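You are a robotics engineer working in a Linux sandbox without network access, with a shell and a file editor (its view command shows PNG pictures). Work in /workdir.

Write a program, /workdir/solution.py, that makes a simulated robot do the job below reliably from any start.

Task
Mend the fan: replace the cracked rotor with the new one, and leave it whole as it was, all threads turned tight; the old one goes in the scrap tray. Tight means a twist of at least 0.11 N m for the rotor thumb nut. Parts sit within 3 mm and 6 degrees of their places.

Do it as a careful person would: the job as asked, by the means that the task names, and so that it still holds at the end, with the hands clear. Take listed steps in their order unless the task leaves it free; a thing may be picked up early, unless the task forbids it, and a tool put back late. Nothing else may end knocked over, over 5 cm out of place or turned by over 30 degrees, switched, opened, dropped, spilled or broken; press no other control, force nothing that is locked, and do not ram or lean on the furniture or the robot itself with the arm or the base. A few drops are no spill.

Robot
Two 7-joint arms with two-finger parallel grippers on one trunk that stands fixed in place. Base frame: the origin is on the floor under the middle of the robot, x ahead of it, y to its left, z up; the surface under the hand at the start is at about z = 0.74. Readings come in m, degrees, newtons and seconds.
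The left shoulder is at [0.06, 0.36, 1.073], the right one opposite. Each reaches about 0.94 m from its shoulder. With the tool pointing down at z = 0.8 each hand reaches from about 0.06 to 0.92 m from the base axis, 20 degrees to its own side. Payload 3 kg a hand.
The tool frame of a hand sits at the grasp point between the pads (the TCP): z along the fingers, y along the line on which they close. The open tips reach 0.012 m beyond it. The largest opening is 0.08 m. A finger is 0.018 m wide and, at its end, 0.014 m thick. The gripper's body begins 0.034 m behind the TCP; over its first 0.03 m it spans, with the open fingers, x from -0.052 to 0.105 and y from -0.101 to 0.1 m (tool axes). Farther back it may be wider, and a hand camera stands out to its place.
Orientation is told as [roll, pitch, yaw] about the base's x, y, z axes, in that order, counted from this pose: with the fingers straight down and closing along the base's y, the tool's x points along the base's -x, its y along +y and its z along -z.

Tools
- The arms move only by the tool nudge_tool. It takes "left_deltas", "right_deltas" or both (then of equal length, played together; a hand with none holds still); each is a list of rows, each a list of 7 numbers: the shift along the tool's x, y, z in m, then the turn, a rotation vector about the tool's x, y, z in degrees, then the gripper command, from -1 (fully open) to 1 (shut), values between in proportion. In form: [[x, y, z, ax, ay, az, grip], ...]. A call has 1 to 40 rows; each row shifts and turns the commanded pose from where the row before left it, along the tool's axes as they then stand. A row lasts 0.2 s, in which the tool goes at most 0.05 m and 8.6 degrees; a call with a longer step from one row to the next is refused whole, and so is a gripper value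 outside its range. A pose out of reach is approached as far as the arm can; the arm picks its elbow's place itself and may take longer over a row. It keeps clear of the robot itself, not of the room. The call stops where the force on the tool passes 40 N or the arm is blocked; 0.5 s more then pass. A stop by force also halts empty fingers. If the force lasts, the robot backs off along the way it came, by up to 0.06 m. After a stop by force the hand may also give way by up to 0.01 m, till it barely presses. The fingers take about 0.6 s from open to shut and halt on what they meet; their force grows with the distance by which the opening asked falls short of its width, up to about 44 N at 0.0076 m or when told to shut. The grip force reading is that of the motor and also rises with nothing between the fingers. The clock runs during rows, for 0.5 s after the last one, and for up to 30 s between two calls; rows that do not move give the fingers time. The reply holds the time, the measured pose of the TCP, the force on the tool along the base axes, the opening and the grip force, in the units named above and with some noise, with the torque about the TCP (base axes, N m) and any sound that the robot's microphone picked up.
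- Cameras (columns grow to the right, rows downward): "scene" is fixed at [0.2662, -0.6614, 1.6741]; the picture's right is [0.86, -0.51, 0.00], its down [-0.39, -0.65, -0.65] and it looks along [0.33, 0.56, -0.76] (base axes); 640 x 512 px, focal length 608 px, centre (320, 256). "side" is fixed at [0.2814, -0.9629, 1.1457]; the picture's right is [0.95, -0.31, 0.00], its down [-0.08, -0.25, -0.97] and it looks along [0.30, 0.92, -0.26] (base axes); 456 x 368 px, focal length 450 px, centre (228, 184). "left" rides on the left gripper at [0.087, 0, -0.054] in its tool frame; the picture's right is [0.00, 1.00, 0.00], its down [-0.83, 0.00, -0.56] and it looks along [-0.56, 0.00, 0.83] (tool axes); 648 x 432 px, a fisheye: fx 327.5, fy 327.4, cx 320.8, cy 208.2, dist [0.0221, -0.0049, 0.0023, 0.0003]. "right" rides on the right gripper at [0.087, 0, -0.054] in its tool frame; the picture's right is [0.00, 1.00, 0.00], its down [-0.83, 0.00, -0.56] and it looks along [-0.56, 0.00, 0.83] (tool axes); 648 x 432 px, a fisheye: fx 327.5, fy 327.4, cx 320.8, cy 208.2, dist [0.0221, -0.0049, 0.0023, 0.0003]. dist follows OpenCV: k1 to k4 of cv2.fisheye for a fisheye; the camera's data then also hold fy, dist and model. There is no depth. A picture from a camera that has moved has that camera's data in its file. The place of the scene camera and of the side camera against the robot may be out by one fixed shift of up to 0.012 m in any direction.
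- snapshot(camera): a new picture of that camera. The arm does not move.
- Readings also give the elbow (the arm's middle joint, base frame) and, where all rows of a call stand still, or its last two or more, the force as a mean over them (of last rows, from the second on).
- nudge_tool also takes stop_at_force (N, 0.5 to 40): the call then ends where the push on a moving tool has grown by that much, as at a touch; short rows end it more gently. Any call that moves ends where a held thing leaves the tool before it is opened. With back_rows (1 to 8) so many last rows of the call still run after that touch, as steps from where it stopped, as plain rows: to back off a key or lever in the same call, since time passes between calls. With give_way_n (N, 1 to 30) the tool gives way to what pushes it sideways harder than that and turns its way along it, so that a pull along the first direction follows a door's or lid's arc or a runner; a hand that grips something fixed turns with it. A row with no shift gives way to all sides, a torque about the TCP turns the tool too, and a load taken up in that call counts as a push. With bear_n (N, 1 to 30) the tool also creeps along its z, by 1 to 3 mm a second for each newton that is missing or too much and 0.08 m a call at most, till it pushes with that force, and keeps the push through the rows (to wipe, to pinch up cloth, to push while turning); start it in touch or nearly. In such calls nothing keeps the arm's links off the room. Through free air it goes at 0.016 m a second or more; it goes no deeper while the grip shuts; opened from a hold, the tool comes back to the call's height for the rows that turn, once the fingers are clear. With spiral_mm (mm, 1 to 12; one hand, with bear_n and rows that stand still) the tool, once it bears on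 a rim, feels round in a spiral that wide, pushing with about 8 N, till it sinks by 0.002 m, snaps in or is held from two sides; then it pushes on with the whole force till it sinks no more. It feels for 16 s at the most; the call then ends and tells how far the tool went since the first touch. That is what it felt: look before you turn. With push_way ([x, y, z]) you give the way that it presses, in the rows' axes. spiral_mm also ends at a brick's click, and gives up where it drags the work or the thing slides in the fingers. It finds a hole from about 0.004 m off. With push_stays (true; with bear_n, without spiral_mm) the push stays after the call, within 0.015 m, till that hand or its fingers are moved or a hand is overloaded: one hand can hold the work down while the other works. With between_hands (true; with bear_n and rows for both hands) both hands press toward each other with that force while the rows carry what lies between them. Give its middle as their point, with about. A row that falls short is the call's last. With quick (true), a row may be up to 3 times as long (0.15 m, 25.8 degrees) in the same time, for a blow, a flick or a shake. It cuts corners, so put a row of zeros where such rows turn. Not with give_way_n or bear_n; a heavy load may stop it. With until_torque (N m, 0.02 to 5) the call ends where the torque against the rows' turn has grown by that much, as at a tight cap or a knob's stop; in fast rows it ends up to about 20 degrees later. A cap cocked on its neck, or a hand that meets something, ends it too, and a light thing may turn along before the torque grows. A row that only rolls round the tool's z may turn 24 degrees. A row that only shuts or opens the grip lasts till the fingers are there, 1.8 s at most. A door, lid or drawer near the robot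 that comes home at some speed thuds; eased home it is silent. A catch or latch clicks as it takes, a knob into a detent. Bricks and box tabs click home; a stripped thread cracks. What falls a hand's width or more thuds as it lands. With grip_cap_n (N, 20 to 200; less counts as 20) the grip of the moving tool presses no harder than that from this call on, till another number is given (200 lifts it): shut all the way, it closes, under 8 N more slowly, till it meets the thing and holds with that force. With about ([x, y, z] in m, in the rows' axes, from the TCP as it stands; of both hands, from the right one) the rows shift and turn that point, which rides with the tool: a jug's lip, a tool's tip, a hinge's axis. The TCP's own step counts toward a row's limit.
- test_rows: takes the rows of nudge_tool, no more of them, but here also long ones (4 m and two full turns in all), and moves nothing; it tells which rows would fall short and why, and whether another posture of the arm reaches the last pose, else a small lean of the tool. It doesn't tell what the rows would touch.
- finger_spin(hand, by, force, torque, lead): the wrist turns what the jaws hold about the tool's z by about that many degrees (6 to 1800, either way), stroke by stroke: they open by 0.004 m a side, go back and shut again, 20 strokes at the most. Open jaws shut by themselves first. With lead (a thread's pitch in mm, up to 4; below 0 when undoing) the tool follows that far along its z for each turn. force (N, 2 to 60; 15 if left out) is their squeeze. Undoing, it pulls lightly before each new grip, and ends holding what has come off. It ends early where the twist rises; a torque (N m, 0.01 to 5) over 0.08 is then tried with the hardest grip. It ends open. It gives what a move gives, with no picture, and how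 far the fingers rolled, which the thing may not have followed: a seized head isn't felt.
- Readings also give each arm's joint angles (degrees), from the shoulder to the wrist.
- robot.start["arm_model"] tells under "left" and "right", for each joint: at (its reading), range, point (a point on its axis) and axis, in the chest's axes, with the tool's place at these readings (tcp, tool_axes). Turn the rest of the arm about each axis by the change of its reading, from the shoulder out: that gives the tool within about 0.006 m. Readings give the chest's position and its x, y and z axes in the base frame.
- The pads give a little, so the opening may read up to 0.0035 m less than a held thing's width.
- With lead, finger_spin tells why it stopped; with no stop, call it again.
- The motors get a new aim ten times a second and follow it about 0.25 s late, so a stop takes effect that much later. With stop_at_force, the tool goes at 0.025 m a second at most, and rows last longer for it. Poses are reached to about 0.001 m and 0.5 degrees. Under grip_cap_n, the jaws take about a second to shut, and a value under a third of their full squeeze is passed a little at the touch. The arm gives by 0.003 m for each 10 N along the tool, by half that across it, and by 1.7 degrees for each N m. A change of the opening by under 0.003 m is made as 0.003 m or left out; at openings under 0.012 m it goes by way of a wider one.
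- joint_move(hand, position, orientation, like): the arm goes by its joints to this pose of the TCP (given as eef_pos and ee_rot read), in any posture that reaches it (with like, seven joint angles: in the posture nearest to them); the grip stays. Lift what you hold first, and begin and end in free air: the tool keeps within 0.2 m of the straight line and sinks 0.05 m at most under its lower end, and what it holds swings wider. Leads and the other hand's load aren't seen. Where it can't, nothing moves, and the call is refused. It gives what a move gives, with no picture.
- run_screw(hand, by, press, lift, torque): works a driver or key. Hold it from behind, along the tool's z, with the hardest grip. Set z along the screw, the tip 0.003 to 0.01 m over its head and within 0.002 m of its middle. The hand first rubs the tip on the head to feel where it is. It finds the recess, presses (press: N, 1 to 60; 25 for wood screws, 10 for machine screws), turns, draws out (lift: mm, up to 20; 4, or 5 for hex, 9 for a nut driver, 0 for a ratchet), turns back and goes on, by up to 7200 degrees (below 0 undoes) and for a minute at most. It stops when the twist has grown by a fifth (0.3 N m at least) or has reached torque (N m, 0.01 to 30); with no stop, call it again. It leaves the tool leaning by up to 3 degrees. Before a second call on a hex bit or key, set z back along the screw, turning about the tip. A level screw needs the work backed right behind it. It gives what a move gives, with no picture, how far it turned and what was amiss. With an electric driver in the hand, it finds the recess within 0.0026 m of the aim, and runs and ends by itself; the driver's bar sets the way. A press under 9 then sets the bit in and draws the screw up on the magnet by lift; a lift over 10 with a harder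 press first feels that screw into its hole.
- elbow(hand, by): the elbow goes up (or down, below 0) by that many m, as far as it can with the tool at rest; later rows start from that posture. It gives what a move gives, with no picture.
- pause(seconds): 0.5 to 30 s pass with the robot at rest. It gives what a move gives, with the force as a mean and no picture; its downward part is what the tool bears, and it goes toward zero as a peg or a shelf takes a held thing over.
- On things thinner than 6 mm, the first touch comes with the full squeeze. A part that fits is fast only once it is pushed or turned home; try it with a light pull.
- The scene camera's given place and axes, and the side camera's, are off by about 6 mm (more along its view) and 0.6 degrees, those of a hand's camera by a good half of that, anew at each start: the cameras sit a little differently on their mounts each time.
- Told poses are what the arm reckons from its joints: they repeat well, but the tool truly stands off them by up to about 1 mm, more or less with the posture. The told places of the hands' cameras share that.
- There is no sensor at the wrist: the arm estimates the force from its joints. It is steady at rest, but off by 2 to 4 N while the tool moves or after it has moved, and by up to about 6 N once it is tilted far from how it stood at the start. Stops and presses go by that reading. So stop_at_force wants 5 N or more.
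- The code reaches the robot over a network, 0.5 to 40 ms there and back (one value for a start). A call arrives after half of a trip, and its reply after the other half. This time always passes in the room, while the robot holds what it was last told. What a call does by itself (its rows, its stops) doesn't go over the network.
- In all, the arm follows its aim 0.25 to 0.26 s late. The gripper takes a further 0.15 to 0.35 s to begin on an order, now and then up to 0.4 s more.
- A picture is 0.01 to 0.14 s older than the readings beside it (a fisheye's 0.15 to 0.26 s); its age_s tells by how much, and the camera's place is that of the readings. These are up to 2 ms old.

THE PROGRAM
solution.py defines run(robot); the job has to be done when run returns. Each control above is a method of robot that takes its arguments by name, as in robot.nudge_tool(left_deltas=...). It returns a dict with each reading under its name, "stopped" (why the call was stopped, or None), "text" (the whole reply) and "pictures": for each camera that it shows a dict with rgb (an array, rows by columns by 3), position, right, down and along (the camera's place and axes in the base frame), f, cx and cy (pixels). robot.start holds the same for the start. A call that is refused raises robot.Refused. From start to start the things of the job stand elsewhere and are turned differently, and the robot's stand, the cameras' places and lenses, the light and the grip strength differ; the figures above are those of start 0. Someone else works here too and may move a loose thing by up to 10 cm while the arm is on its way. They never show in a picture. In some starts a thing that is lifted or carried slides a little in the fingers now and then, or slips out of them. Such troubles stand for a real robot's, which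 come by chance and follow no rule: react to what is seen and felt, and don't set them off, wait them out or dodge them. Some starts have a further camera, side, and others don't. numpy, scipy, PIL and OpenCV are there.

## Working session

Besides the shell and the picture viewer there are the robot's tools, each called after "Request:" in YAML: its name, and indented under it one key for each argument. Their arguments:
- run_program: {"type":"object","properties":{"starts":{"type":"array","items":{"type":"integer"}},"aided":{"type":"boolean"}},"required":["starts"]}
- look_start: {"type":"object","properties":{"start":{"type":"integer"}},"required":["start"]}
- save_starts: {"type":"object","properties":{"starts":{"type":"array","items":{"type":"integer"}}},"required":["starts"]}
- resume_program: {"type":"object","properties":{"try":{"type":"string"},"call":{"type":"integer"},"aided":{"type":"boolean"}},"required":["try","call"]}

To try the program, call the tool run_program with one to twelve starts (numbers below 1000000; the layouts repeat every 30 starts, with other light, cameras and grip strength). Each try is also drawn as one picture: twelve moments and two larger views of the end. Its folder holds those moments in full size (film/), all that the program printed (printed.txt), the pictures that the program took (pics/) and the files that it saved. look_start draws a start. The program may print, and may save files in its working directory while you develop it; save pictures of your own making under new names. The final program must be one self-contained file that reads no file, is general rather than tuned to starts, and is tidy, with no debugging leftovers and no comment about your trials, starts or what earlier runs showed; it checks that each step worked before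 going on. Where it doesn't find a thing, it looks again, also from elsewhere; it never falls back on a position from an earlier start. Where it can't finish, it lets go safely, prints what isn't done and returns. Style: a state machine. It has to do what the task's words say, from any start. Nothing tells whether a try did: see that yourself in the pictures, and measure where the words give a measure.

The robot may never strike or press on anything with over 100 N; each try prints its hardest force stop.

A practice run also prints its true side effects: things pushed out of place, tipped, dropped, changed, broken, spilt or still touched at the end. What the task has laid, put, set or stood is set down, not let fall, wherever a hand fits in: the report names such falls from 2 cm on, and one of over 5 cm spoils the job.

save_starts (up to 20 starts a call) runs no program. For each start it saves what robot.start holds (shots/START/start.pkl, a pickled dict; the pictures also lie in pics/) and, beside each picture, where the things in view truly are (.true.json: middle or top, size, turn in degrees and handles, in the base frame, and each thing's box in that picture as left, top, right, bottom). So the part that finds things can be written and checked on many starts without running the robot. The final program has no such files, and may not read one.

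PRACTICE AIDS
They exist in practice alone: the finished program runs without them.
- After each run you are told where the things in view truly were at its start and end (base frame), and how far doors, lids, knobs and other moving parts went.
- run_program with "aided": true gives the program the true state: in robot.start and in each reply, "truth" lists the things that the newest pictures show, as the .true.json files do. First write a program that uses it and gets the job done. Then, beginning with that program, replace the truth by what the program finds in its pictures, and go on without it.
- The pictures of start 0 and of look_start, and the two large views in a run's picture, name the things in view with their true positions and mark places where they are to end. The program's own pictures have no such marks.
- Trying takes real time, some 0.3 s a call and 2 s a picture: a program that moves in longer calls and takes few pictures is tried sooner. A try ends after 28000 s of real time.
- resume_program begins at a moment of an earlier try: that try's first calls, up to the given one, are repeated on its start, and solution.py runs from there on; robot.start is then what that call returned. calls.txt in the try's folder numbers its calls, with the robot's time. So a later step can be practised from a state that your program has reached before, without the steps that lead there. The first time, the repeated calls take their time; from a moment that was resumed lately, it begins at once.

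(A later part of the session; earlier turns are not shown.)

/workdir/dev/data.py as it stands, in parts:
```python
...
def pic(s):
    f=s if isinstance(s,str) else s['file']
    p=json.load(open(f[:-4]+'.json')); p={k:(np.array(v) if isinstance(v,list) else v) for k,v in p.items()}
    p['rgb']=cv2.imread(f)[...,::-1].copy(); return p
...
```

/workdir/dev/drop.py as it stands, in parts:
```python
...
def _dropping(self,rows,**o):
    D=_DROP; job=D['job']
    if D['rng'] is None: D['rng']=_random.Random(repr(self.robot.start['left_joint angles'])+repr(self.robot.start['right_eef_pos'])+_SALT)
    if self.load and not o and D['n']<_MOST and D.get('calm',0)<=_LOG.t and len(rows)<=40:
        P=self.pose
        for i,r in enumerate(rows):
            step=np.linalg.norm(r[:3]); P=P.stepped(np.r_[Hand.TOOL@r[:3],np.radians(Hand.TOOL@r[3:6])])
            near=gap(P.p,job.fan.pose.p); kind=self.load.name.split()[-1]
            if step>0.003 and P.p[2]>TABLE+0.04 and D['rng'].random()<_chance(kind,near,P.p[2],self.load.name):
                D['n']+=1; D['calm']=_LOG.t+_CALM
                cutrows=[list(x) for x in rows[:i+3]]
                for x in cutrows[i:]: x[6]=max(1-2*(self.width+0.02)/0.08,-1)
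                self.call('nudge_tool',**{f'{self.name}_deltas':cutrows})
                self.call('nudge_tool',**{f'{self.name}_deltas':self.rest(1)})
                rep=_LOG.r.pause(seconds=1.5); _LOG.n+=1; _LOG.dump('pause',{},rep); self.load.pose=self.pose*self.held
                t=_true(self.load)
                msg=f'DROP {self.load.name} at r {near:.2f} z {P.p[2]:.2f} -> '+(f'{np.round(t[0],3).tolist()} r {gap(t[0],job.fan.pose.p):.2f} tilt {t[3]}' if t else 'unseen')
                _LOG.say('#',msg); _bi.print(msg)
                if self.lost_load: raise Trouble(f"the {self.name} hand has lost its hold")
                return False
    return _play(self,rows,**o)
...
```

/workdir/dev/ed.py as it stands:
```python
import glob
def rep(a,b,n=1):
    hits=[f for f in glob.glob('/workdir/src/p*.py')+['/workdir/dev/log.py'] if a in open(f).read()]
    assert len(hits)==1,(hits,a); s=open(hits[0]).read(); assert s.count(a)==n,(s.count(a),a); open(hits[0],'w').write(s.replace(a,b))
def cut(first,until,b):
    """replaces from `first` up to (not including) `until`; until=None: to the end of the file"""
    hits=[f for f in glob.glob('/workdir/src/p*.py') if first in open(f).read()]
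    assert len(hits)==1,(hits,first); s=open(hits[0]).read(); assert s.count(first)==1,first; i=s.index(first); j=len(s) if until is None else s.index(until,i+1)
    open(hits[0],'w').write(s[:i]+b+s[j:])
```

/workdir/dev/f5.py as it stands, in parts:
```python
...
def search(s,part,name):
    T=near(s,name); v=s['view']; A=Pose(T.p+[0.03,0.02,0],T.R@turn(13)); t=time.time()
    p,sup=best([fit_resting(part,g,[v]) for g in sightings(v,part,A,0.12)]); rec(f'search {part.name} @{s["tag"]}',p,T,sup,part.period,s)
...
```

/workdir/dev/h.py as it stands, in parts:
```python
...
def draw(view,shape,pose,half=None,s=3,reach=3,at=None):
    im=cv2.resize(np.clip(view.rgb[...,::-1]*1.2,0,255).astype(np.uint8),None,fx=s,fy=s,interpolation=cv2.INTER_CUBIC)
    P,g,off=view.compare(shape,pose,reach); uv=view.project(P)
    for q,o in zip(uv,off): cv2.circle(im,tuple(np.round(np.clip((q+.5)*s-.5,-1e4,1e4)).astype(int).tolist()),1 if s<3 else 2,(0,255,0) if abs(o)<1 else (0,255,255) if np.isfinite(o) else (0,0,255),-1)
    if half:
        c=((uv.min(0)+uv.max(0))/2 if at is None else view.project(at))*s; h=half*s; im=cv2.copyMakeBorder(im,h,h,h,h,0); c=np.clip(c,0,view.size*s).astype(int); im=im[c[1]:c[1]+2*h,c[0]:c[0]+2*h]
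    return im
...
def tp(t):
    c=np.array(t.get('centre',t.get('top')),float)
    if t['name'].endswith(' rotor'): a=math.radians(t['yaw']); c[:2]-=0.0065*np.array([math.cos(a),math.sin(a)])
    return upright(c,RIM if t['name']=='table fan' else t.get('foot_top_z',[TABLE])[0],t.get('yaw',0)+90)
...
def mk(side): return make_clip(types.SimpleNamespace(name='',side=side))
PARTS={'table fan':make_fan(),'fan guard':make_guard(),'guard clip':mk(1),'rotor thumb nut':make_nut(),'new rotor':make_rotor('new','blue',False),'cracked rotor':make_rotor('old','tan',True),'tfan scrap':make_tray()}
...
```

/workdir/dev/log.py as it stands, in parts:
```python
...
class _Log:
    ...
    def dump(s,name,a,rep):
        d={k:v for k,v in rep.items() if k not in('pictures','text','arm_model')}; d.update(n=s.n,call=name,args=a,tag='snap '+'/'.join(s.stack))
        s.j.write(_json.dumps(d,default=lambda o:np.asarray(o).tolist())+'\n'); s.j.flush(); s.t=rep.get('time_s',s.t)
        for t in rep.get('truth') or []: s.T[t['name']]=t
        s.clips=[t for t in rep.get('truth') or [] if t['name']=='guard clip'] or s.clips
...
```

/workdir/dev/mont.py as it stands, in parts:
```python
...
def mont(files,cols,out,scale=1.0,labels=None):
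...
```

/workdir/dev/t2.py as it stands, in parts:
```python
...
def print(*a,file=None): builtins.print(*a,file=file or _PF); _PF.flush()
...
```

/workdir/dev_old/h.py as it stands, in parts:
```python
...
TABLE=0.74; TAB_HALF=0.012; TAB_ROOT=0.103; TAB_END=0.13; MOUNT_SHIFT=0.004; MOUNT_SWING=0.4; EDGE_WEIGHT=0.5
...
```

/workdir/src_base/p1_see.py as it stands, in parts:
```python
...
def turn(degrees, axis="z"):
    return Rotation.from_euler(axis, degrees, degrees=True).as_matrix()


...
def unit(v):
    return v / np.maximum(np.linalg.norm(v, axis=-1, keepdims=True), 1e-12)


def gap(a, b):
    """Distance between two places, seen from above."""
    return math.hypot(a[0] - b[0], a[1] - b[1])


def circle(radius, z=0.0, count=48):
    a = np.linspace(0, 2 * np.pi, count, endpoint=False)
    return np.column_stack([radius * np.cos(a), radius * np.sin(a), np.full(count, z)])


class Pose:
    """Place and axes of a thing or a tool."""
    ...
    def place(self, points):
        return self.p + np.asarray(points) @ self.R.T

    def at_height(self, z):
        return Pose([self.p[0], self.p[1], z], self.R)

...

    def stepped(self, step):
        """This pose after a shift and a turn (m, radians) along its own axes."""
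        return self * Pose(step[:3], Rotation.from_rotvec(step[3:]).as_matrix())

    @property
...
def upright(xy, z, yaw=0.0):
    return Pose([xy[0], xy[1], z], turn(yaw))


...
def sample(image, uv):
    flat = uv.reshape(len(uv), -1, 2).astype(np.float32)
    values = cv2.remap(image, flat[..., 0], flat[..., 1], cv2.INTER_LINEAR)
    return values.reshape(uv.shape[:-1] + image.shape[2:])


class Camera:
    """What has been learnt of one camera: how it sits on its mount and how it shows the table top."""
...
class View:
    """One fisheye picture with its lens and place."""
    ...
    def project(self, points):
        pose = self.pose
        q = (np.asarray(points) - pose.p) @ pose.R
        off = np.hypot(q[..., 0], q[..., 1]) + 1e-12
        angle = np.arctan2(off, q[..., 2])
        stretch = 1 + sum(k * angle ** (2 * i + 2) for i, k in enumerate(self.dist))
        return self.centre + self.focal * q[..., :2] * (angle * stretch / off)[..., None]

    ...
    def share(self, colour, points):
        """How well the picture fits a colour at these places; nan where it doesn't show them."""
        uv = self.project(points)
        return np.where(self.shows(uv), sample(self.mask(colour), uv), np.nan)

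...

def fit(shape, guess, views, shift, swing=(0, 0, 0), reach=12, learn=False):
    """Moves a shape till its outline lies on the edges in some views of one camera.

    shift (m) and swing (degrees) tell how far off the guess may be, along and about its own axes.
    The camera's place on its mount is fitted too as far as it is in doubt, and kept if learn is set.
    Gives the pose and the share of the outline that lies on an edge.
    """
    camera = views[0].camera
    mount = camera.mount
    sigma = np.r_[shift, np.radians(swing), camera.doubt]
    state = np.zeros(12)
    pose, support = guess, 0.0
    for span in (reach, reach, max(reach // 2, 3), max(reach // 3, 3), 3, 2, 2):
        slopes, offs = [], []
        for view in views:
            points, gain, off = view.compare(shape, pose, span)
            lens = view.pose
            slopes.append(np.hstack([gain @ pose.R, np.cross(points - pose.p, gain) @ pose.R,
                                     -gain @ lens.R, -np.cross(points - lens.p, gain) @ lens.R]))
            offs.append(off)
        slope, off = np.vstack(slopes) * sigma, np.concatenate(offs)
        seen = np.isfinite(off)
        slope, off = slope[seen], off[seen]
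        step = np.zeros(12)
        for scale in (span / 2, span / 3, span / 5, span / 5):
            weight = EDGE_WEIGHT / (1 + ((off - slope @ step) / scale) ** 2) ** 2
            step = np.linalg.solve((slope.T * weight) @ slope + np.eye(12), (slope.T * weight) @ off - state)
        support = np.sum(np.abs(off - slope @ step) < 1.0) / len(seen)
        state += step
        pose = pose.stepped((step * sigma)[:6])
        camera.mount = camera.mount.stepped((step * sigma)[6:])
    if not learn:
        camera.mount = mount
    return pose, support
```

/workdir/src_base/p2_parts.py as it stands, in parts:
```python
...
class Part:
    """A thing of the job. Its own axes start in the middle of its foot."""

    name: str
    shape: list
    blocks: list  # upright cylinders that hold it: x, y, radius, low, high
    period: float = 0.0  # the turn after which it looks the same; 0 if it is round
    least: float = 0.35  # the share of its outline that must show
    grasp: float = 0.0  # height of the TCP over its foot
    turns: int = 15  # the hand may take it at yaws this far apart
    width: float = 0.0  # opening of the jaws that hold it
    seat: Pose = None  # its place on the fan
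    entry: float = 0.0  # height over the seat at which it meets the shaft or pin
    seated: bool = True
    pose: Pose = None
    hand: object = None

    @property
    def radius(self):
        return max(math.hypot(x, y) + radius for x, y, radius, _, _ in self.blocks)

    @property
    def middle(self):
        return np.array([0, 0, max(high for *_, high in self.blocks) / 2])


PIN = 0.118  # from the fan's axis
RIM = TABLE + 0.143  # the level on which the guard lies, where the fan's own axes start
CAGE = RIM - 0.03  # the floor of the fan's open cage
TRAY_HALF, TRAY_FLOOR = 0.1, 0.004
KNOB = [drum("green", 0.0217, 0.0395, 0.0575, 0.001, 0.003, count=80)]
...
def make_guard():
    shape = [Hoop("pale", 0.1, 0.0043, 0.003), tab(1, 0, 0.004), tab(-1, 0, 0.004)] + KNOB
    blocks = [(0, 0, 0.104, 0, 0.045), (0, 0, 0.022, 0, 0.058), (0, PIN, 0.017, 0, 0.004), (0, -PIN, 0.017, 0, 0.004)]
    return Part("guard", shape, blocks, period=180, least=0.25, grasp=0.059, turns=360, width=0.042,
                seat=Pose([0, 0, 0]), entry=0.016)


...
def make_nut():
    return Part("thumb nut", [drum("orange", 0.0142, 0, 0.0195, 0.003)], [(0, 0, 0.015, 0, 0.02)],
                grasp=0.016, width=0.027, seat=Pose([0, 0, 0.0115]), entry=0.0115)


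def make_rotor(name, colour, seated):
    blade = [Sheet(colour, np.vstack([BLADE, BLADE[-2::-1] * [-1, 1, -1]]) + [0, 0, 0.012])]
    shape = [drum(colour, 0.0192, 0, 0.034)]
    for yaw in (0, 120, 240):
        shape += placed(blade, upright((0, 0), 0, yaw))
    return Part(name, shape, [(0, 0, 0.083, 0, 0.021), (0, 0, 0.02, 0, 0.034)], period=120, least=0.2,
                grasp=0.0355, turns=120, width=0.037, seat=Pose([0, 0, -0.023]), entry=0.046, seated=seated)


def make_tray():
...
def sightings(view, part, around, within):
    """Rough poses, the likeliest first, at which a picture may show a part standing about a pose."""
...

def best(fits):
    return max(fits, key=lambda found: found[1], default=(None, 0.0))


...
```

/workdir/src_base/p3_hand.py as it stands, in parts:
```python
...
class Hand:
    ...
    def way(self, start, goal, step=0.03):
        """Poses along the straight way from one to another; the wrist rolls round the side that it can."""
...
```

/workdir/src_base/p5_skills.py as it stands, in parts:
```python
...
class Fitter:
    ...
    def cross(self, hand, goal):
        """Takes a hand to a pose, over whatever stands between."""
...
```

```bash
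cd /workdir/dev && python - <<'E'
from ed import *
rep('''    def stepped(self, step):
        """This pose after a shift and a turn (m, radians) along its own axes."""
        return self * Pose(step[:3], Rotation.from_rotvec(step[3:]).as_matrix())
''','''    def stepped(self, step, axes):
        """This pose after a shift and a turn (m, radians) along some axes."""
        return Pose(self.p + axes @ step[:3], Rotation.from_rotvec(axes @ step[3:]).as_matrix() @ self.R)
''')
rep("def fit(shape, guess, views, shift, swing=(0, 0, 0), reach=12, learn=False):","def fit(shape, guess, views, shift, swing=(0, 0, 0), axes=np.eye(3), reach=12, learn=False):")
rep("along and about its own axes.\n    The camera","along and about the axes.\n    The camera")
rep("np.hstack([gain @ pose.R, np.cross(points - pose.p, gain) @ pose.R,","np.hstack([gain @ axes, np.cross(points - pose.p, gain) @ axes,")
rep('''        pose = pose.stepped((step * sigma)[:6])
        camera.mount = camera.mount.stepped((step * sigma)[6:])''','''        pose = pose.stepped((step * sigma)[:6], axes)
        camera.mount = camera.mount.stepped((step * sigma)[6:], camera.mount.R)''')
E
sed -i 's/P=P.stepped(np.r_\[Hand.TOOL@r\[:3\],np.radians(Hand.TOOL@r\[3:6\])\])/P=P.stepped(np.r_[Hand.TOOL@r[:3],np.radians(Hand.TOOL@r[3:6])],P.R)/' drop.py
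cat > seek0.py <<'E'
def likeness(part, views, places, turns):
    """How well pictures fit a part's colours, with its handle at many places and the part turned in as many ways."""
    score = 1.0
    for colour in {piece.colour for piece in part.shape}:
        pieces = [piece.points for piece in part.shape if piece.colour == colour]
        skin = np.vstack([points[::len(points) // 23 + 1] for points in pieces]) - part.handle
        points = places[:, None] + skin @ turns.as_matrix().transpose(0, 2, 1)
        score *= np.mean([np.nan_to_num(view.share(colour, points)).mean(1) for view in views], 0)
    return score


def seek(part, views, around, count=COUNT):
    random = np.random.default_rng(0)
    places = np.array([*around.p[:2], TABLE]) + random.uniform((-0.14, -0.14, 0), (0.14, 0.14, 0.2), (N0, 3))
    swing = np.radians([30, 30, 120] if part.period else [120] * 3)
    turns = Rotation.from_rotvec(random.normal(0, swing, (N0, 3)))
    scores = likeness(part, views, places, turns)
    top = np.argsort(-scores)[:count]
    places, turns = places[top], turns[top]
    for scale in SCALES:
        parent = np.repeat(np.arange(count), KIDS)
        jitter = random.normal(0, scale, (len(parent), 6)) * (np.arange(len(parent)) % KIDS > 0)[:, None]
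        places, turns = places[parent] + 0.015 * jitter[:, :3], Rotation.from_rotvec(0.5 * jitter[:, 3:]) * turns[parent]
        scores = likeness(part, views, places, turns).reshape(count, KIDS)
        top = np.arange(count) * KIDS + scores.argmax(1)
        places, turns = places[top], turns[top]
    return [(Pose(places[i], turns[int(i)].as_matrix()) * Pose(-part.handle),scores.max(1)[i]) for i in np.argsort(-scores.max(1))]
E
cat > tseek.py <<'E'
import pickle,sys,time,types
COUNT,N0,KIDS,SCALES=30,4000,30,(1,1,.7,.7,.5,.5,.3,.3,.2,.15,.1)
from h import *
exec(open('seek0.py').read())
Part.handle=property(lambda s:np.array([0,0,s.grasp-0.01]))
P={'right clip':mk(-1),'left clip':mk(1),'guard':make_guard(),'thumb nut':make_nut(),'new rotor':PARTS['new rotor'],'cracked rotor':PARTS['cracked rotor'],'scrap tray':make_tray()}
def load(c):
    cam=Camera(); p,R,cam.wood=c['cams'][c['cam']]; cam.mount=Pose(p,R); cam.doubt*=0
    return [View(pic(f),cam) for f in c['files']]
def truth(c):
    t=min([t for t in c['T'] if t],key=lambda t:np.hypot(*(np.array(t.get('centre',t.get('top')))-c['around'])[:2])); return np.array(t.get('centre',t.get('top'))),t.get('tilt',0)
if __name__=='__main__':
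    C=pickle.load(open('/tmp/c27.pkl','rb')); ims=[]
    for i in map(int,sys.argv[1:]):
        c=C[i]; V=load(c); part=P[c['part']]; tp_,tilt=truth(c); t0=time.time()
        G=seek(part,V,Pose(c['around'])); t1=time.time()
        F=[fit(part.shape,g,V,(0.004,)*3,(15,)*3 if not part.period else (8,)*3) for g,_ in G[:12]]
        pose,sup=best(F); m=pose.place(part.middle)
        print(i,c['part'],len(V),'like',np.array([s for _,s in G])[[0,5,11,-1]],'sup',np.sort([s for _,s in F])[::-1][[0,1,3,6]],'err',(m-tp_)*1e3,'tilt %.0f/%d'%(pose.tilt,tilt),'%.1f %.1f s'%(t1-t0,time.time()-t1))
        ims.append(cv2.resize(draw(V[0],part.shape,pose,half=160 if part.period else 60,s=2),(300,300)))
    mont(ims,5,'/tmp/m.png',1,sys.argv[1:])
E
python tseek.py 0 105 115 116 196 296 301 302 329 496 614 722 727 754 768
```

```text
0 thumb nut 2 like [0.9  0.85 0.84 0.5 ] sup [0.61 0.52 0.34 0.29] err [ 5.56  4.74 -9.9 ] tilt 150/152 0.1 0.1 s
105 guard 2 like [0.34 0.25 0.22 0.12] sup [0.1  0.09 0.08 0.07] err [  54.73 -153.74   29.1 ] tilt 120/53 0.2 0.4 s
115 thumb nut 2 like [0.95 0.9  0.83 0.5 ] sup [0.86 0.79 0.51 0.4 ] err [ 0.58 -0.69 -3.34] tilt 177/0 0.1 0.1 s
116 thumb nut 2 like [0.67 0.65 0.63 0.44] sup [0.42 0.42 0.24 0.18] err [ 1.41  6.63 -7.19] tilt 139/69 0.1 0.1 s
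196 thumb nut 2 like [0.91 0.84 0.82 0.5 ] sup [0.95 0.91 0.42 0.26] err [ 0.36  0.67 -0.38] tilt 118/120 0.1 0.1 s
296 right clip 2 like [0.84 0.83 0.81 0.15] sup [0.59 0.57 0.54 0.52] err [-1.78  0.31  3.04] tilt 25/90 0.1 0.1 s
301 left clip 2 like [0.91 0.87 0.82 0.14] sup [0.93 0.91 0.82 0.55] err [ 0.91  0.67 -2.83] tilt 179/0 0.1 0.1 s
302 guard 1 like [0.74 0.67 0.63 0.46] sup [0.15 0.15 0.14 0.14] err [ 52.52 -28.89 -58.38] tilt 46/53 0.1 0.2 s
329 thumb nut 2 like [0.92 0.85 0.83 0.5 ] sup [0.58 0.58 0.49 0.29] err [ 1.5   0.53 -6.8 ] tilt 130/39 0.1 0.1 s
496 left clip 1 like [0. 0. 0. 0.] sup [0. 0. 0. 0.] err [  40.99    9.57 -147.23] tilt 27/0 0.0 0.0 s
614 thumb nut 2 like [0.92 0.85 0.83 0.5 ] sup [0.92 0.61 0.45 0.26] err [ 0.26  0.2  -1.48] tilt 44/43 0.1 0.1 s
722 right clip 2 like [0.88 0.86 0.84 0.2 ] sup [0.65 0.6  0.53 0.44] err [-1.9  -1.22  1.99] tilt 154/90 0.1 0.1 s
727 guard 1 like [0.76 0.7  0.65 0.45] sup [0.17 0.16 0.15 0.11] err [ 30.33  -5.58 -20.23] tilt 44/41 0.1 0.2 s
754 cracked rotor 2 like [0.99 0.97 0.96 0.8 ] sup [0.08 0.08 0.07 0.04] err [  15.17  -93.89 -103.62] tilt 53/15 0.2 0.3 s
768 guard 1 like [0.6  0.56 0.51 0.24] sup [0.3  0.28 0.2  0.17] err [  2.18  -0.22 -12.81] tilt 14/5 0.1 0.2 s
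```

View /tmp/m.png

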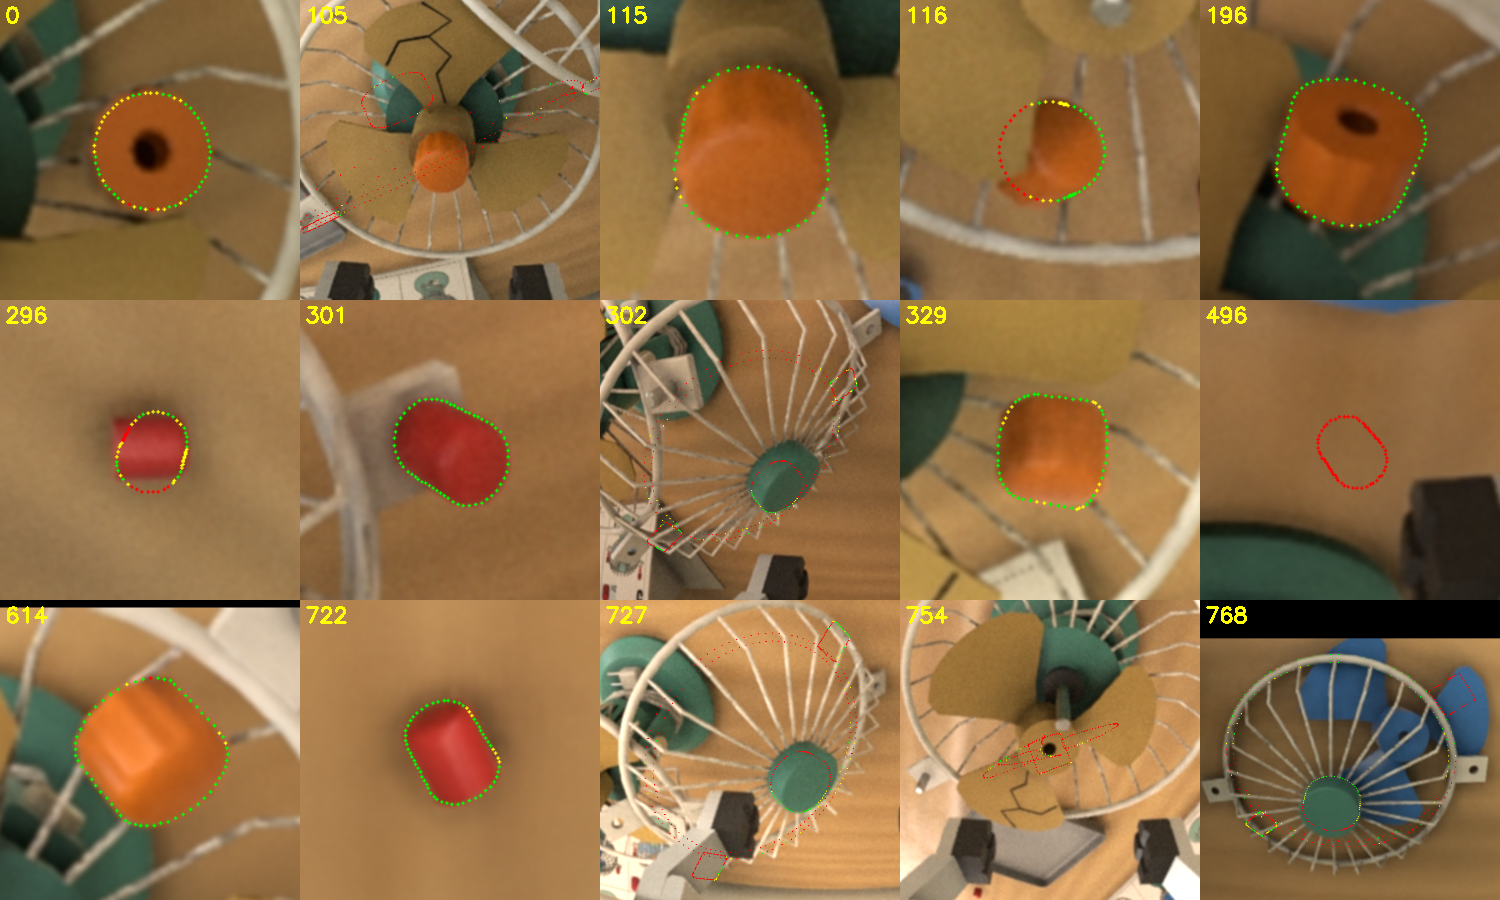

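```bash
cd /workdir/dev && python - <<'E'
s=open('seek0.py').read()
a=s.index('def likeness'); b=s.index('def seek')
s=s[:a]+'''def likeness(part, views, places, turns):
    """How well pictures fit a part's colours, with its handle at many places and the part turned in as many ways."""
    score = 1.0
    for colour in {piece.colour for piece in part.shape}:
        pieces = [piece.points[::len(piece.points) // 23 + 1] for piece in part.shape if piece.colour == colour]
        skin, out = np.vstack(pieces) - part.handle, np.vstack([unit(points - points.mean(0)) for points in pieces])
        inner, outer = (places[:, None] + (skin + by * out) @ turns.as_matrix().transpose(0, 2, 1) for by in (IN, OUT))
        shares = [np.nan_to_num(view.share(colour, inner) - K * view.share(colour, outer)).mean(1) for view in views]
        score *= np.maximum(np.mean(shares, 0), 0)
    return score


'''+s[b:]
open('seek0.py','w').write(s)
s=open('tseek.py').read().replace("COUNT,N0,KIDS,SCALES=30,4000,30,(1,1,.7,.7,.5,.5,.3,.3,.2,.15,.1)","IN,OUT,K=-0.0015,0.005,0.7\nCOUNT,N0,KIDS,SCALES=60,10000,30,np.geomspace(1.2,0.06,24)").replace('G[:12]','G[:16]')
open('tseek.py','w').write(s)
E
python tseek.py 0 105 115 116 196 296 301 302 329 298 614 722 727 754 768
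```

```text
Traceback (most recent call last):
  File "/workdir/dev/tseek.py", line 3, in <module>
    COUNT,N0,KIDS,SCALES=60,10000,30,np.geomspace(1.2,0.06,24)
                                     ^^
NameError: name 'np' is not defined
```

View /tmp/m.png

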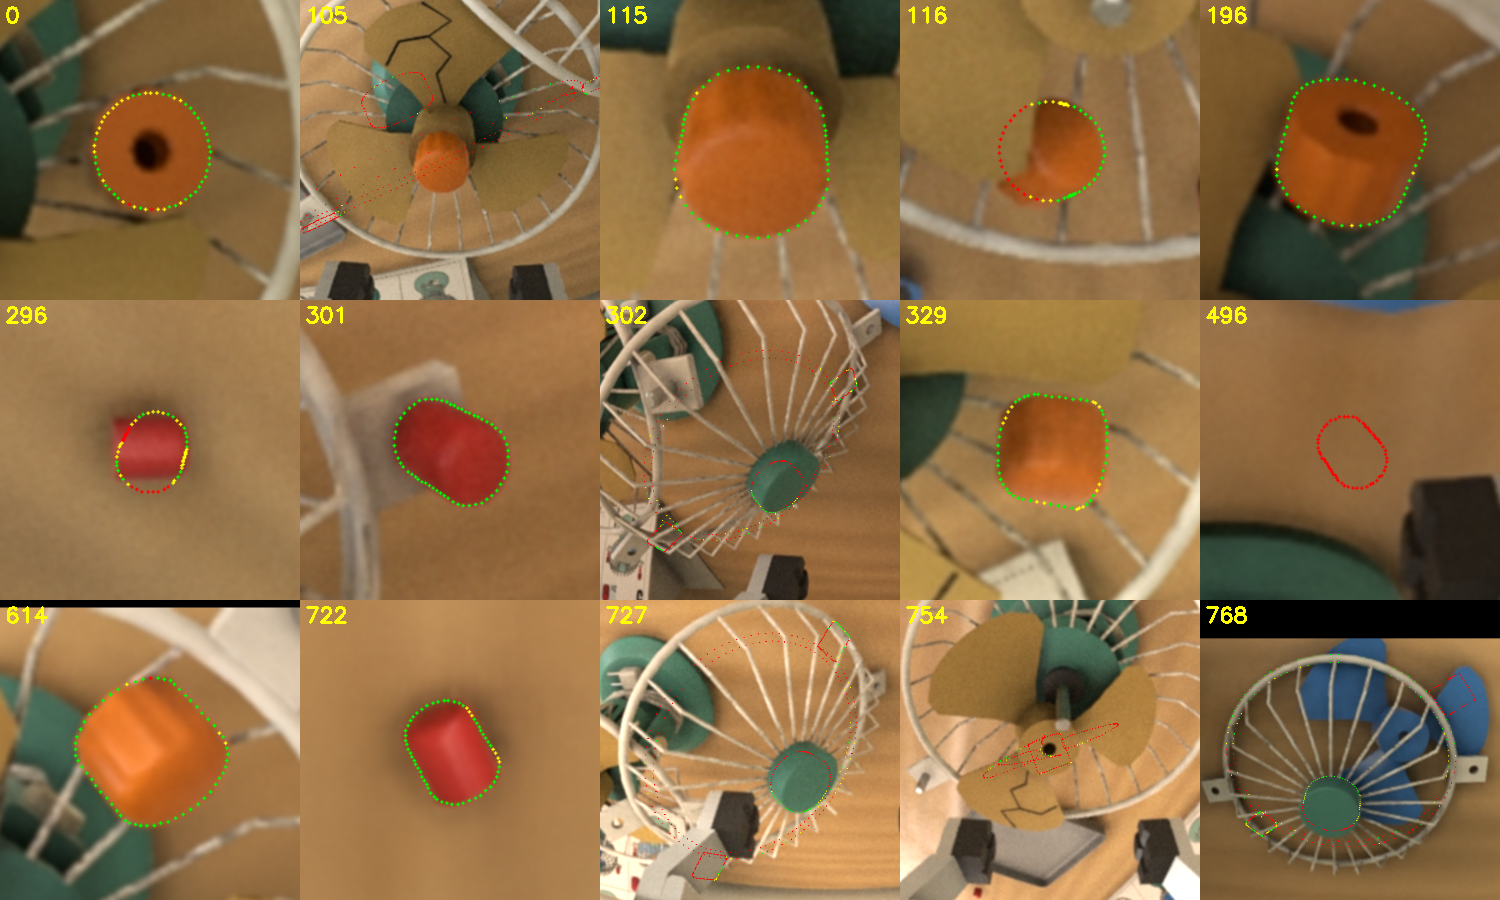

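```bash
cd /workdir/dev && sed -i '1s/.*/import pickle,sys,time,types,numpy as np/' tseek.py && python tseek.py 0 105 115 116 196 296 301 302 329 298 614 722 727 754 768
```

```text
0 thumb nut 2 like [0.96 0.91 0.88 0.34] sup [0.89 0.88 0.88 0.84] err [ 0.69  2.6  -1.  ] tilt 29/152 0.5 0.1 s
105 guard 2 like [0.11 0.07 0.07 0.02] sup [0.1  0.08 0.08 0.08] err [  53.84 -154.56   29.32] tilt 124/53 1.1 0.6 s
115 thumb nut 2 like [0.85 0.83 0.81 0.27] sup [0.93 0.93 0.92 0.91] err [ 0.52 -0.72 -0.67] tilt 4/0 0.4 0.1 s
116 thumb nut 2 like [0.67 0.64 0.6  0.33] sup [0.56 0.43 0.42 0.35] err [ 2.44 -0.13  0.99] tilt 110/69 0.4 0.1 s
196 thumb nut 2 like [0.91 0.88 0.86 0.28] sup [0.95 0.93 0.62 0.56] err [0.28 0.46 0.34] tilt 120/120 0.4 0.1 s
296 right clip 2 like [0.91 0.89 0.82 0.09] sup [0.89 0.86 0.84 0.82] err [-0.4   0.22  0.4 ] tilt 90/90 0.4 0.1 s
301 left clip 2 like [0.86 0.83 0.8  0.15] sup [0.93 0.93 0.92 0.65] err [ 0.84  0.51 -1.71] tilt 4/0 0.4 0.1 s
302 guard 1 like [0.26 0.21 0.2  0.04] sup [0.5  0.21 0.14 0.13] err [-0.7   0.37 -0.71] tilt 53/53 0.6 0.3 s
329 thumb nut 2 like [0.93 0.89 0.83 0.3 ] sup [0.92 0.9  0.89 0.83] err [-0.61  0.18 -0.86] tilt 40/39 0.4 0.1 s
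298 right clip 2 like [0.92 0.91 0.88 0.09] sup [0.86 0.83 0.81 0.78] err [-0.98 -0.33 -0.24] tilt 90/90 0.4 0.1 s
614 thumb nut 2 like [0.91 0.88 0.84 0.29] sup [0.93 0.58 0.57 0.56] err [-0.03 -0.1   0.06] tilt 44/43 0.5 0.1 s
722 right clip 2 like [0.94 0.92 0.9  0.09] sup [0.97 0.96 0.93 0.93] err [-1.86 -0.2   0.57] tilt 91/90 0.5 0.1 s
727 guard 1 like [0.35 0.2  0.17 0.09] sup [0.55 0.17 0.15 0.15] err [ 0.27 -0.19  0.22] tilt 42/41 0.6 0.3 s
754 cracked rotor 2 like [0.65 0.42 0.4  0.33] sup [0.56 0.55 0.53 0.11] err [-5.42 -0.82  0.73] tilt 15/15 1.5 0.4 s
768 guard 1 like [0.52 0.39 0.23 0.05] sup [0.68 0.68 0.55 0.53] err [ 0.66 -0.32 -0.48] tilt 5/5 0.6 0.3 s
```

```bash
cd /workdir/dev && python - <<'E'
s=open('seek0.py').read()
b=s.index('def seek')
s=s[:b]+'''def seek(part, views, around, seed=0):
    random = np.random.default_rng(seed)
    places = np.array([*around.p[:2], TABLE]) + random.uniform((-0.14, -0.14, 0), (0.14, 0.14, 0.2), (N0, 3))
    turns = Rotation.from_rotvec(random.normal(0, (0.5, 0.5, 0) if part.period else 2, (N0, 3))) * Rotation.from_euler('z', random.uniform(0, 7, (N0, 1)))
    top = np.argsort(-likeness(part, views, places, turns))
    for count in COUNTS:
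        parent = np.repeat(top[:count], POP // count)
        jitter = random.normal(size=(POP, 6)) * 10 ** random.uniform(LO, 0, (POP, 6))
        jitter[::POP // count] = 0
        places, turns = places[parent] + SP * jitter[:, :3], turns[parent] * Rotation.from_rotvec(SR * jitter[:, 3:])
        scores = likeness(part, views, places, turns)
        top = np.arange(0, POP, POP // count) + scores.reshape(count, -1).argmax(1)
        top = top[np.argsort(-scores[top])]
    return [(Pose(places[i], turns[int(i)].as_matrix()) * Pose(-part.handle),scores[i]) for i in top]
'''
open('seek0.py','w').write(s)
E
cat > tseek2.py <<'E'
import tseek as T,pickle,numpy as np,time,sys
from tseek import *
C=pickle.load(open('/tmp/c27.pkl','rb')); ids=[0,116,296,302,727,754,768]; D={i:load(C[i]) for i in ids}
for cfg in eval(sys.argv[1]):
    base=dict(N0=10000,COUNTS=[100]*8+[40]*8+[10]*8,POP=2000,LO=-1.5,SP=0.02,SR=0.8,IN=-0.0015,OUT=0.005,K=0.7); base.update(cfg); vars(T).update(base); row=[]; t0=time.time()
    for i in ids:
        c=C[i]; part=P[c['part']]; tp_,tilt=truth(c); ok=0
        for seed in range(6):
            G=T.seek(part,D[i],Pose(c['around']),seed)
            pose,sup=best(fit(part.shape,g,D[i],(0.004,)*3,(10,)*3) for g,_ in G[:10])
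            ok+=np.linalg.norm(pose.place(part.middle)-tp_)<0.008 and (min(abs(pose.tilt-tilt),abs(180-pose.tilt-tilt)) <6) and sup>0.45
        row.append(int(ok))
    print(cfg,row,'%.1f s each'%((time.time()-t0)/len(ids)/6),flush=True)
E
python tseek2.py "[{},dict(LO=-1),dict(K=1.0),dict(K=0.4)]" & python tseek2.py "[dict(OUT=0.008),dict(SP=0.01),dict(COUNTS=[200]*6+[100]*6+[40]*6+[10]*6,POP=4000)]"; wait
```

```text
{'OUT': 0.008} [6, 0, 6, 1, 4, 6, 6] 0.9 s each
{} [6, 1, 6, 1, 3, 6, 6] 0.9 s each
{'SP': 0.01} [6, 0, 6, 3, 4, 6, 6] 0.9 s each
{'LO': -1} [6, 0, 6, 3, 5, 6, 6] 1.0 s each
{'K': 1.0} [6, 0, 6, 0, 3, 6, 6] 0.9 s each
{'COUNTS': [200, 200, 200, 200, 200, 200, 100, 100, 100, 100, 100, 100, 40, 40, 40, 40, 40, 40, 10, 10, 10, 10, 10, 10], 'POP': 4000} [6, 0, 6, 3, 4, 6, 6] 1.4 s each
{'K': 0.4} [6, 3, 6, 1, 4, 1, 6] 0.8 s each
```

```bash
cd /workdir/dev && python - <<'E'
from ed import *
rep('''    turns: int = 15  # the hand may take it at yaws this far apart
''','')
rep(" turns=360,",""); rep(" turns=120,","")
cut('def best(fits):',None,'''def likeness(part, views, places, turns):
    """How well pictures fit a part's colours, with its handle at many places and the part turned in as many ways."""
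    score = 1.0
    for colour in {piece.colour for piece in part.shape}:
        pieces = [piece.points[::len(piece.points) // 37 + 1] for piece in part.shape if piece.colour == colour]
        skin, out = np.vstack(pieces) - part.handle, np.vstack([unit(points - points.mean(0)) for points in pieces])
        inside, outside = (places[:, None] + (skin + by * out) @ turns.inv().as_matrix() for by in (-0.0015, 0.005))
        shares = [np.nan_to_num(view.share(colour, inside) - 0.7 * view.share(colour, outside)) for view in views]
        score *= np.maximum(np.mean(shares, (0, 2)), 0)
    return score


def hunches(part, views, around, count=10000, brood=2000):
    """Rough poses at which pictures may show a part that lies anyhow about a place: the fittest of a random search."""
    random = np.random.default_rng(0)
    places = around.at_height(TABLE).p + random.uniform((-0.14, -0.14, 0), (0.14, 0.14, 0.2), (count, 3))
    tilts = Rotation.from_rotvec(random.normal(0, (0.5, 0.5, 0) if part.period else 2, (count, 3)))
    turns = tilts * Rotation.from_euler("z", random.uniform(0, 2 * np.pi, (count, 1)))
    fittest = np.argsort(-likeness(part, views, places, turns))
    for lines in [100] * 10 + [40] * 10 + [10] * 6:
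        parents, firsts = np.repeat(fittest[:lines], brood // lines), np.arange(0, brood, brood // lines)
        change = random.normal(size=(brood, 6)) * 10 ** random.uniform(-1.2, 0, (brood, 6))
        change[firsts] = 0
        places = places[parents] + 0.012 * change[:, :3]
        turns = turns[parents] * Rotation.from_rotvec(0.8 * change[:, 3:])
        scores = likeness(part, views, places, turns)
        fittest = firsts + scores.reshape(lines, -1).argmax(1)
        fittest = fittest[np.argsort(-scores[fittest])]
    return [Pose(place, axes) * Pose(-part.handle) for place, axes in zip(places[fittest], turns[fittest].as_matrix())]


def best(fits):
    return max(fits, key=lambda found: found[1], default=(None, 0.0))


def fit_resting(shape, guess, views):
    """Fits a shape that can only have slid or turned on what it rests on."""
    return fit(shape, guess, views, (0.008, 0.008, 0), (0, 0, 8))


def fit_held(part, tool, held, view):
    """Fits a part that may have slid down or twisted between the fingers."""
    yaws, swing = (range(-16, 17, 4), (1, 2, 5)) if part.period else ([0], (0, 0, 0))
    starts = [tool * upright((0, 0), -drop, yaw) * held for drop in (0, 0.005) for yaw in yaws]
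    return best(fit(part.shape, start, [view], (0.0004, 0.0004, 0.004), swing, tool.R) for start in starts)


def shows_bore(view, part, end):
    """Whether the end of a round part that lies at this pose shows a dark hole."""
    hole, rim = (sample(view.rgb, view.project(end.place(circle(radius, count=12)))).sum(1)
                 for radius in (0.0012, part.width / 2 - 0.002))
    return np.median(hole) < 0.65 * np.median(rim)


def fit_fallen(part, guess, views):
    """Fits a part that may lie in any way. The foot of a round one is the end with the bore."""
    pose, support = fit(part.shape, guess, views, (0.004, 0.004, 0.004), (10, 10, 10))
    if part.period:
        return pose, support
    flip = Pose(2 * part.middle, turn(180, "y"))
    ends = [(view, end) for view in views for end in (pose, pose * flip)]
    view, foot = max(ends, key=lambda seen: unit(seen[1].p - seen[0].pose.p) @ seen[1].R[:, 2])
    return foot if shows_bore(view, part, foot) else foot * flip, support
''')
rep('''        return np.array([0, 0, max(high for *_, high in self.blocks) / 2])
''','''        return np.array([0, 0, max(high for *_, high in self.blocks) / 2])

    @property
    def handle(self):
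        return np.array([0, 0, self.grasp - 0.01])
''')
E
cat > tfall.py <<'E'
import pickle,sys,time,numpy as np
from h import *
P={'right clip':mk(-1),'left clip':mk(1),'guard':make_guard(),'thumb nut':make_nut(),'new rotor':PARTS['new rotor'],'cracked rotor':PARTS['cracked rotor'],'scrap tray':make_tray()}
def load(c):
    cam=Camera(); p,R,cam.wood=c['cams'][c['cam']]; cam.mount=Pose(p,R); cam.doubt*=0
    return [View(pic(f),cam) for f in c['files']]
def truth(c): return min([t for t in c['T'] if t],key=lambda t:np.hypot(*(np.array(t.get('centre',t.get('top')))-c['around'])[:2]))
if __name__=='__main__':
    C=pickle.load(open(sys.argv[1],'rb')); out=[]
    for i in eval(sys.argv[2]):
        c=C[i]
        if not any(c['T']) or c['part']=='scrap tray': continue
        V=load(c); part=P[c['part']]; t=truth(c); T=tp(t); T.p[2]=t['centre'][2]; around=upright(c['around'],TABLE); t0=time.time()
        H=[fit_fallen(part,g,V) for g in hunches(part,V,around)]; S=[fit_fallen(part,g,V) for g in sightings(V[0],part,around,0.12)[:2]]
        pose,sup=best(H+S); e=pose.place(part.middle)-T.p
        k=fit_resting(KNOB,pose,V)[1] if part.name=='guard' else 0
        out.append(dict(i=i,run=c['run'],part=c['part'],n=len(V),d=gap(T.p,around.p),h=best(H)[1],s=best(S)[1],e=e*1e3,z=(pose.p[2]-TABLE)*1e3,tilt=pose.tilt,tt=t.get('tilt',0),k=k,t=time.time()-t0,old=c['old']))
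    pickle.dump(out,open(sys.argv[3],'wb'))
E
python tfall.py /tmp/c28.pkl "range(0,204,2)" /tmp/o1.pkl & python tfall.py /tmp/c28.pkl "range(1,204,2)" /tmp/o2.pkl; wait; cat > rep.py <<'E'
import pickle,sys,numpy as np
np.set_printoptions(precision=2,suppress=True,linewidth=170)
O=sum([pickle.load(open(f,'rb')) for f in sys.argv[1:]],[])
for k in('clip','nut','guard','rotor'):
    A=[o for o in O if k in o['part']]; G=[o for o in A if np.linalg.norm(o['e'])<9 and abs(o['tilt']-o['tt'])<15]; B=[o for o in A if not any(o is g for g in G)]
    U=[o for o in G if o['tt']==0]
    if G: print(k,len(G),'of',len(A),'h',np.percentile([o['h'] for o in G],[0,10,50]),'s',np.percentile([o['s'] for o in G],[0,10,50]),'z',np.percentile([o['z'] for o in U] or [0],[0,50,100]),'tilt',np.percentile([o['tilt'] for o in U] or [0],[50,90,100]),'knob',np.percentile([o['k'] for o in G],[0,50]),'t %.1f'%np.mean([o['t'] for o in A]))
    for o in sorted(B,key=lambda o:-max(o['h'],o['s']))[:8]: print('    ',o['i'],o['run'],o['n'],o['old'],'d%.2f h%.2f s%.2f k%.2f'%(o['d'],o['h'],o['s'],o['k']),o['e'].round(0),'%.0f/%d'%(o['tilt'],o['tt']))
E
python rep.py /tmp/o1.pkl /tmp/o2.pkl
```

```text
clip 37 of 40 h [0.46 0.49 0.9 ] s [0.   0.85 0.95] z [ -2.26  -0.99 146.12] tilt [0.81 1.71 6.18] knob [0. 0.] t 0.8
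     4 028_start27 2 True d0.01 h0.91 s0.33 k0.00 [-2. -0. -0.] 69/90
     0 028_start27 1 False d0.22 h0.53 s0.00 k0.00 [62. 44. 52.] 53/90
     1 028_start27 1 False d0.22 h0.40 s0.00 k0.00 [66. 45. 48.] 115/90
nut 51 of 86 h [0.82 0.9  0.94] s [0.1  0.62 0.66] z [-3.57 -1.43  0.51] tilt [2.51 3.97 4.35] knob [0. 0.] t 0.7
     131 024_start4 1 False d0.13 h0.60 s0.00 k0.00 [ 19.  24. -21.] 47/83
     119 024_start4 1 False d0.14 h0.58 s0.00 k0.00 [ 8. 10. -8.] 47/83
     130 024_start4 1 False d0.14 h0.57 s0.00 k0.00 [ 8. 11. -8.] 59/83
     142 024_start4 1 False d0.14 h0.57 s0.00 k0.00 [ 7. 10. -8.] 49/83
     143 024_start4 1 False d0.13 h0.55 s0.00 k0.00 [ 9. 11. -9.] 51/83
     146 024_start4 1 False d0.19 h0.30 s0.00 k0.00 [-51. -50.   7.] 88/83
     134 024_start4 1 False d0.19 h0.28 s0.00 k0.00 [-30. -28.  11.] 66/83
     122 024_start4 1 False d0.19 h0.25 s0.00 k0.00 [-46. -43.   5.] 85/83
guard 19 of 19 h [0.31 0.65 0.67] s [0.1  0.64 0.66] z [ -0.63  -0.17 142.81] tilt [0.11 0.19 0.23] knob [0.78 0.9 ] t 1.5
rotor 15 of 15 h [0.71 0.74 0.75] s [0.7  0.74 0.75] z [-1.06 -0.46 -0.09] tilt [0.16 0.26 0.28] knob [0. 0.] t 1.6
```

```bash
cd /workdir && diff -q src src_base; diff src_base/p5_skills.py src/p5_skills.py | wc -l; sed -n '/^def likeness/,$p' src/p2_parts.py | head -5; ls /tmp/c27.pkl /tmp/c28.pkl; cd dev; python - <<'E'
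from tfall import *
C=pickle.load(open('/tmp/c28.pkl','rb')); ims=[]
for i in (4,119):
    c=C[i]; V=load(c); part=P[c['part']]; around=upright(c['around'],TABLE)
    F=[fit_fallen(part,g,V) for g in hunches(part,V,around)]
    print(i,[(round(p.tilt),round(s,2)) for p,s in F],truth(c))
    pose=best(F)[0]
    ims+=[cv2.resize(draw(v,part.shape,pose,half=50,s=3),(300,300)) for v in V]
mont(ims,4,'/tmp/m.png',1)
E
```

```text
Files src/p1_see.py and src_base/p1_see.py differ
Files src/p2_parts.py and src_base/p2_parts.py differ
0
def likeness(part, views, places, turns):
    """How well pictures fit a part's colours, with its handle at many places and the part turned in as many ways."""
    score = 1.0
    for colour in {piece.colour for piece in part.shape}:
        pieces = [piece.points[::len(piece.points) // 37 + 1] for piece in part.shape if piece.colour == colour]
/tmp/c27.pkl
/tmp/c28.pkl
4 [(69, np.float64(0.91)), (69, np.float64(0.88)), (69, np.float64(0.9)), (84, np.float64(0.78)), (83, np.float64(0.88)), (67, np.float64(0.91)), (65, np.float64(0.88)), (81, np.float64(0.86)), (45, np.float64(0.68)), (36, np.float64(0.65))] {'name': 'guard clip', 'centre': [0.659, 0.129, 0.749], 'size': [0.018, 0.018, 0.02], 'yaw': -68.0, 'tilt': 90, 'foot_top_z': [0.738, 0.76]}
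119 [(42, np.float64(0.52)), (47, np.float64(0.58)), (46, np.float64(0.52)), (42, np.float64(0.52)), (125, np.float64(0.42)), (46, np.float64(0.5)), (58, np.float64(0.42)), (45, np.float64(0.55)), (46, np.float64(0.47)), (42, np.float64(0.45))] {'name': 'rotor thumb nut', 'centre': [0.401, 0.016, 0.865], 'size': [0.028, 0.028, 0.02], 'yaw': 137.0, 'tilt': 83, 'foot_top_z': [0.846, 0.884]}
```

View /tmp/m.png

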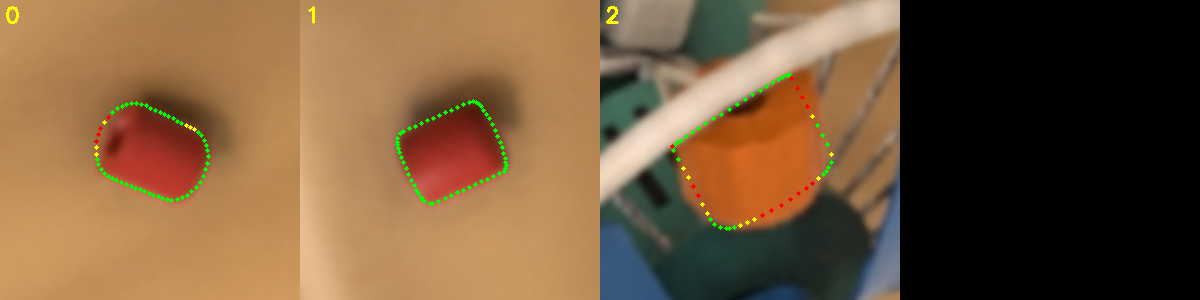

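```bash
cd /workdir && grep -n -E "finge|^! (21[0-9]) |centre_on|DROP" runs/027_start26/log.txt | sed -n 1,22p | cut -c1-260; grep -E "^! 213" runs/027_start26/log.txt | cut -c1-400; python - <<'E'
import json
for l in open('/workdir/runs/027_start26/log.jsonl'):
    d=json.loads(l)
    if 205<=d['n']<=216 and d.get('truth'):
        print(d['n'],d['call'],[(t['name'][:9],t.get('centre'),t.get('yaw'),t.get('tilt')) for t in d['truth'] if t['name'] in('table fan','rotor thumb nut')])
E
```

```text
381:# DROP guard at r 0.28 z 1.01 -> [0.667, 0.209, 0.769] r 0.29 tilt 0
443:> 178 finge hand=left by=-720 lead=-1.25 
445:! 178 fingers rolled: -720.0
447:#    spin_nut -> .0, 0.0], [0.0, 0.0, 1.0]]|fingers rolled: -720.0|strokes: 6   pic40
454:#    centre_on_nut -> 0.0018 (0.4612 0.0009 0.8963 y0.6 t0.0) err 0.2 0.9 -0.7 sup 0.78 pic41
455:> 182 finge hand=left by=-720 lead=-1.25 
457:! 182 fingers rolled: -720.0
459:#    spin_nut -> .0, 0.0], [0.0, 0.0, 1.0]]|fingers rolled: -720.0|strokes: 5   pic41
468:#    centre_on_nut -> 0.0043 (0.4612 0.0008 0.8988 y0.6 t0.0) err 0.2 0.8 -0.2 sup 0.77 pic42
469:> 187 finge hand=left by=-720 lead=-1.25 
471:! 187 fingers rolled: -720.0
473:#    spin_nut -> .0, 0.0], [0.0, 0.0, 1.0]]|fingers rolled: -720.0|strokes: 5   pic42
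480:#    centre_on_nut -> 0.0069 (0.4610 0.0011 0.9014 y0.5 t0.0) err 0.0 1.1 -0.6 sup 0.63 pic43
481:> 191 finge hand=left by=-720 lead=-1.25 
483:! 191 fingers rolled: -230.0
493:# DROP thumb nut at r 0.00 z 0.93 -> [0.461, 0.0, 0.912] r 0.00 tilt 0
538:> 213 finge hand=left by=-720 lead=-1.25 
540:! 213 fingers rolled: -421.0
541:! 213 strokes: 4
542:! 213 stopped: it has come off its thread and is still held
685:# DROP cracked rotor at r 0.04 z 0.98 -> [0.452, -0.031, 0.877] r 0.03 tilt 15
! 213 fingers rolled: -421.0
! 213 strokes: 4
! 213 stopped: it has come off its thread and is still held
205 snapshot [('rotor thu', [0.461, 0.0, 0.912], 123.0, 0), ('table fan', [0.461, 0.0, 0.823], -90.0, 0)]
206 nudge_tool [('rotor thu', [0.461, 0.0, 0.912], 123.0, 0), ('table fan', [0.461, 0.0, 0.823], -90.0, 0)]
207 nudge_tool [('rotor thu', [0.461, 0.0, 0.912], 123.0, 0), ('table fan', [0.461, 0.0, 0.823], -90.0, 0)]
208 snapshot [('rotor thu', [0.461, 0.0, 0.912], 123.0, 0), ('table fan', [0.461, 0.0, 0.823], -90.0, 0)]
209 nudge_tool [('rotor thu', [0.461, 0.0, 0.912], 123.0, 0), ('table fan', [0.461, 0.0, 0.823], -90.0, 0)]
210 nudge_tool [('rotor thu', [0.461, 0.0, 0.912], 123.0, 0), ('table fan', [0.461, 0.0, 0.823], -90.0, 0)]
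211 snapshot [('rotor thu', [0.461, 0.0, 0.912], 123.0, 0), ('table fan', [0.461, 0.0, 0.823], -90.0, 0)]
212 nudge_tool [('rotor thu', [0.461, 0.0, 0.912], 123.0, 0), ('table fan', [0.461, 0.0, 0.823], -90.0, 0)]
213 finger_spin [('rotor thu', [0.457, -0.001, 0.918], 80.0, 1), ('table fan', [0.457, -0.002, 0.823], 44.0, 0)]
214 nudge_tool [('rotor thu', [0.457, -0.001, 0.918], 80.0, 1), ('table fan', [0.457, -0.002, 0.823], 44.0, 0)]
215 nudge_tool [('rotor thu', [0.457, -0.001, 0.929], 80.0, 1), ('table fan', [0.457, -0.002, 0.823], 44.0, 0)]
216 nudge_tool [('rotor thu', [0.457, -0.001, 0.938], 80.0, 1), ('table fan', [0.457, -0.002, 0.823], 44.0, 0)]
```

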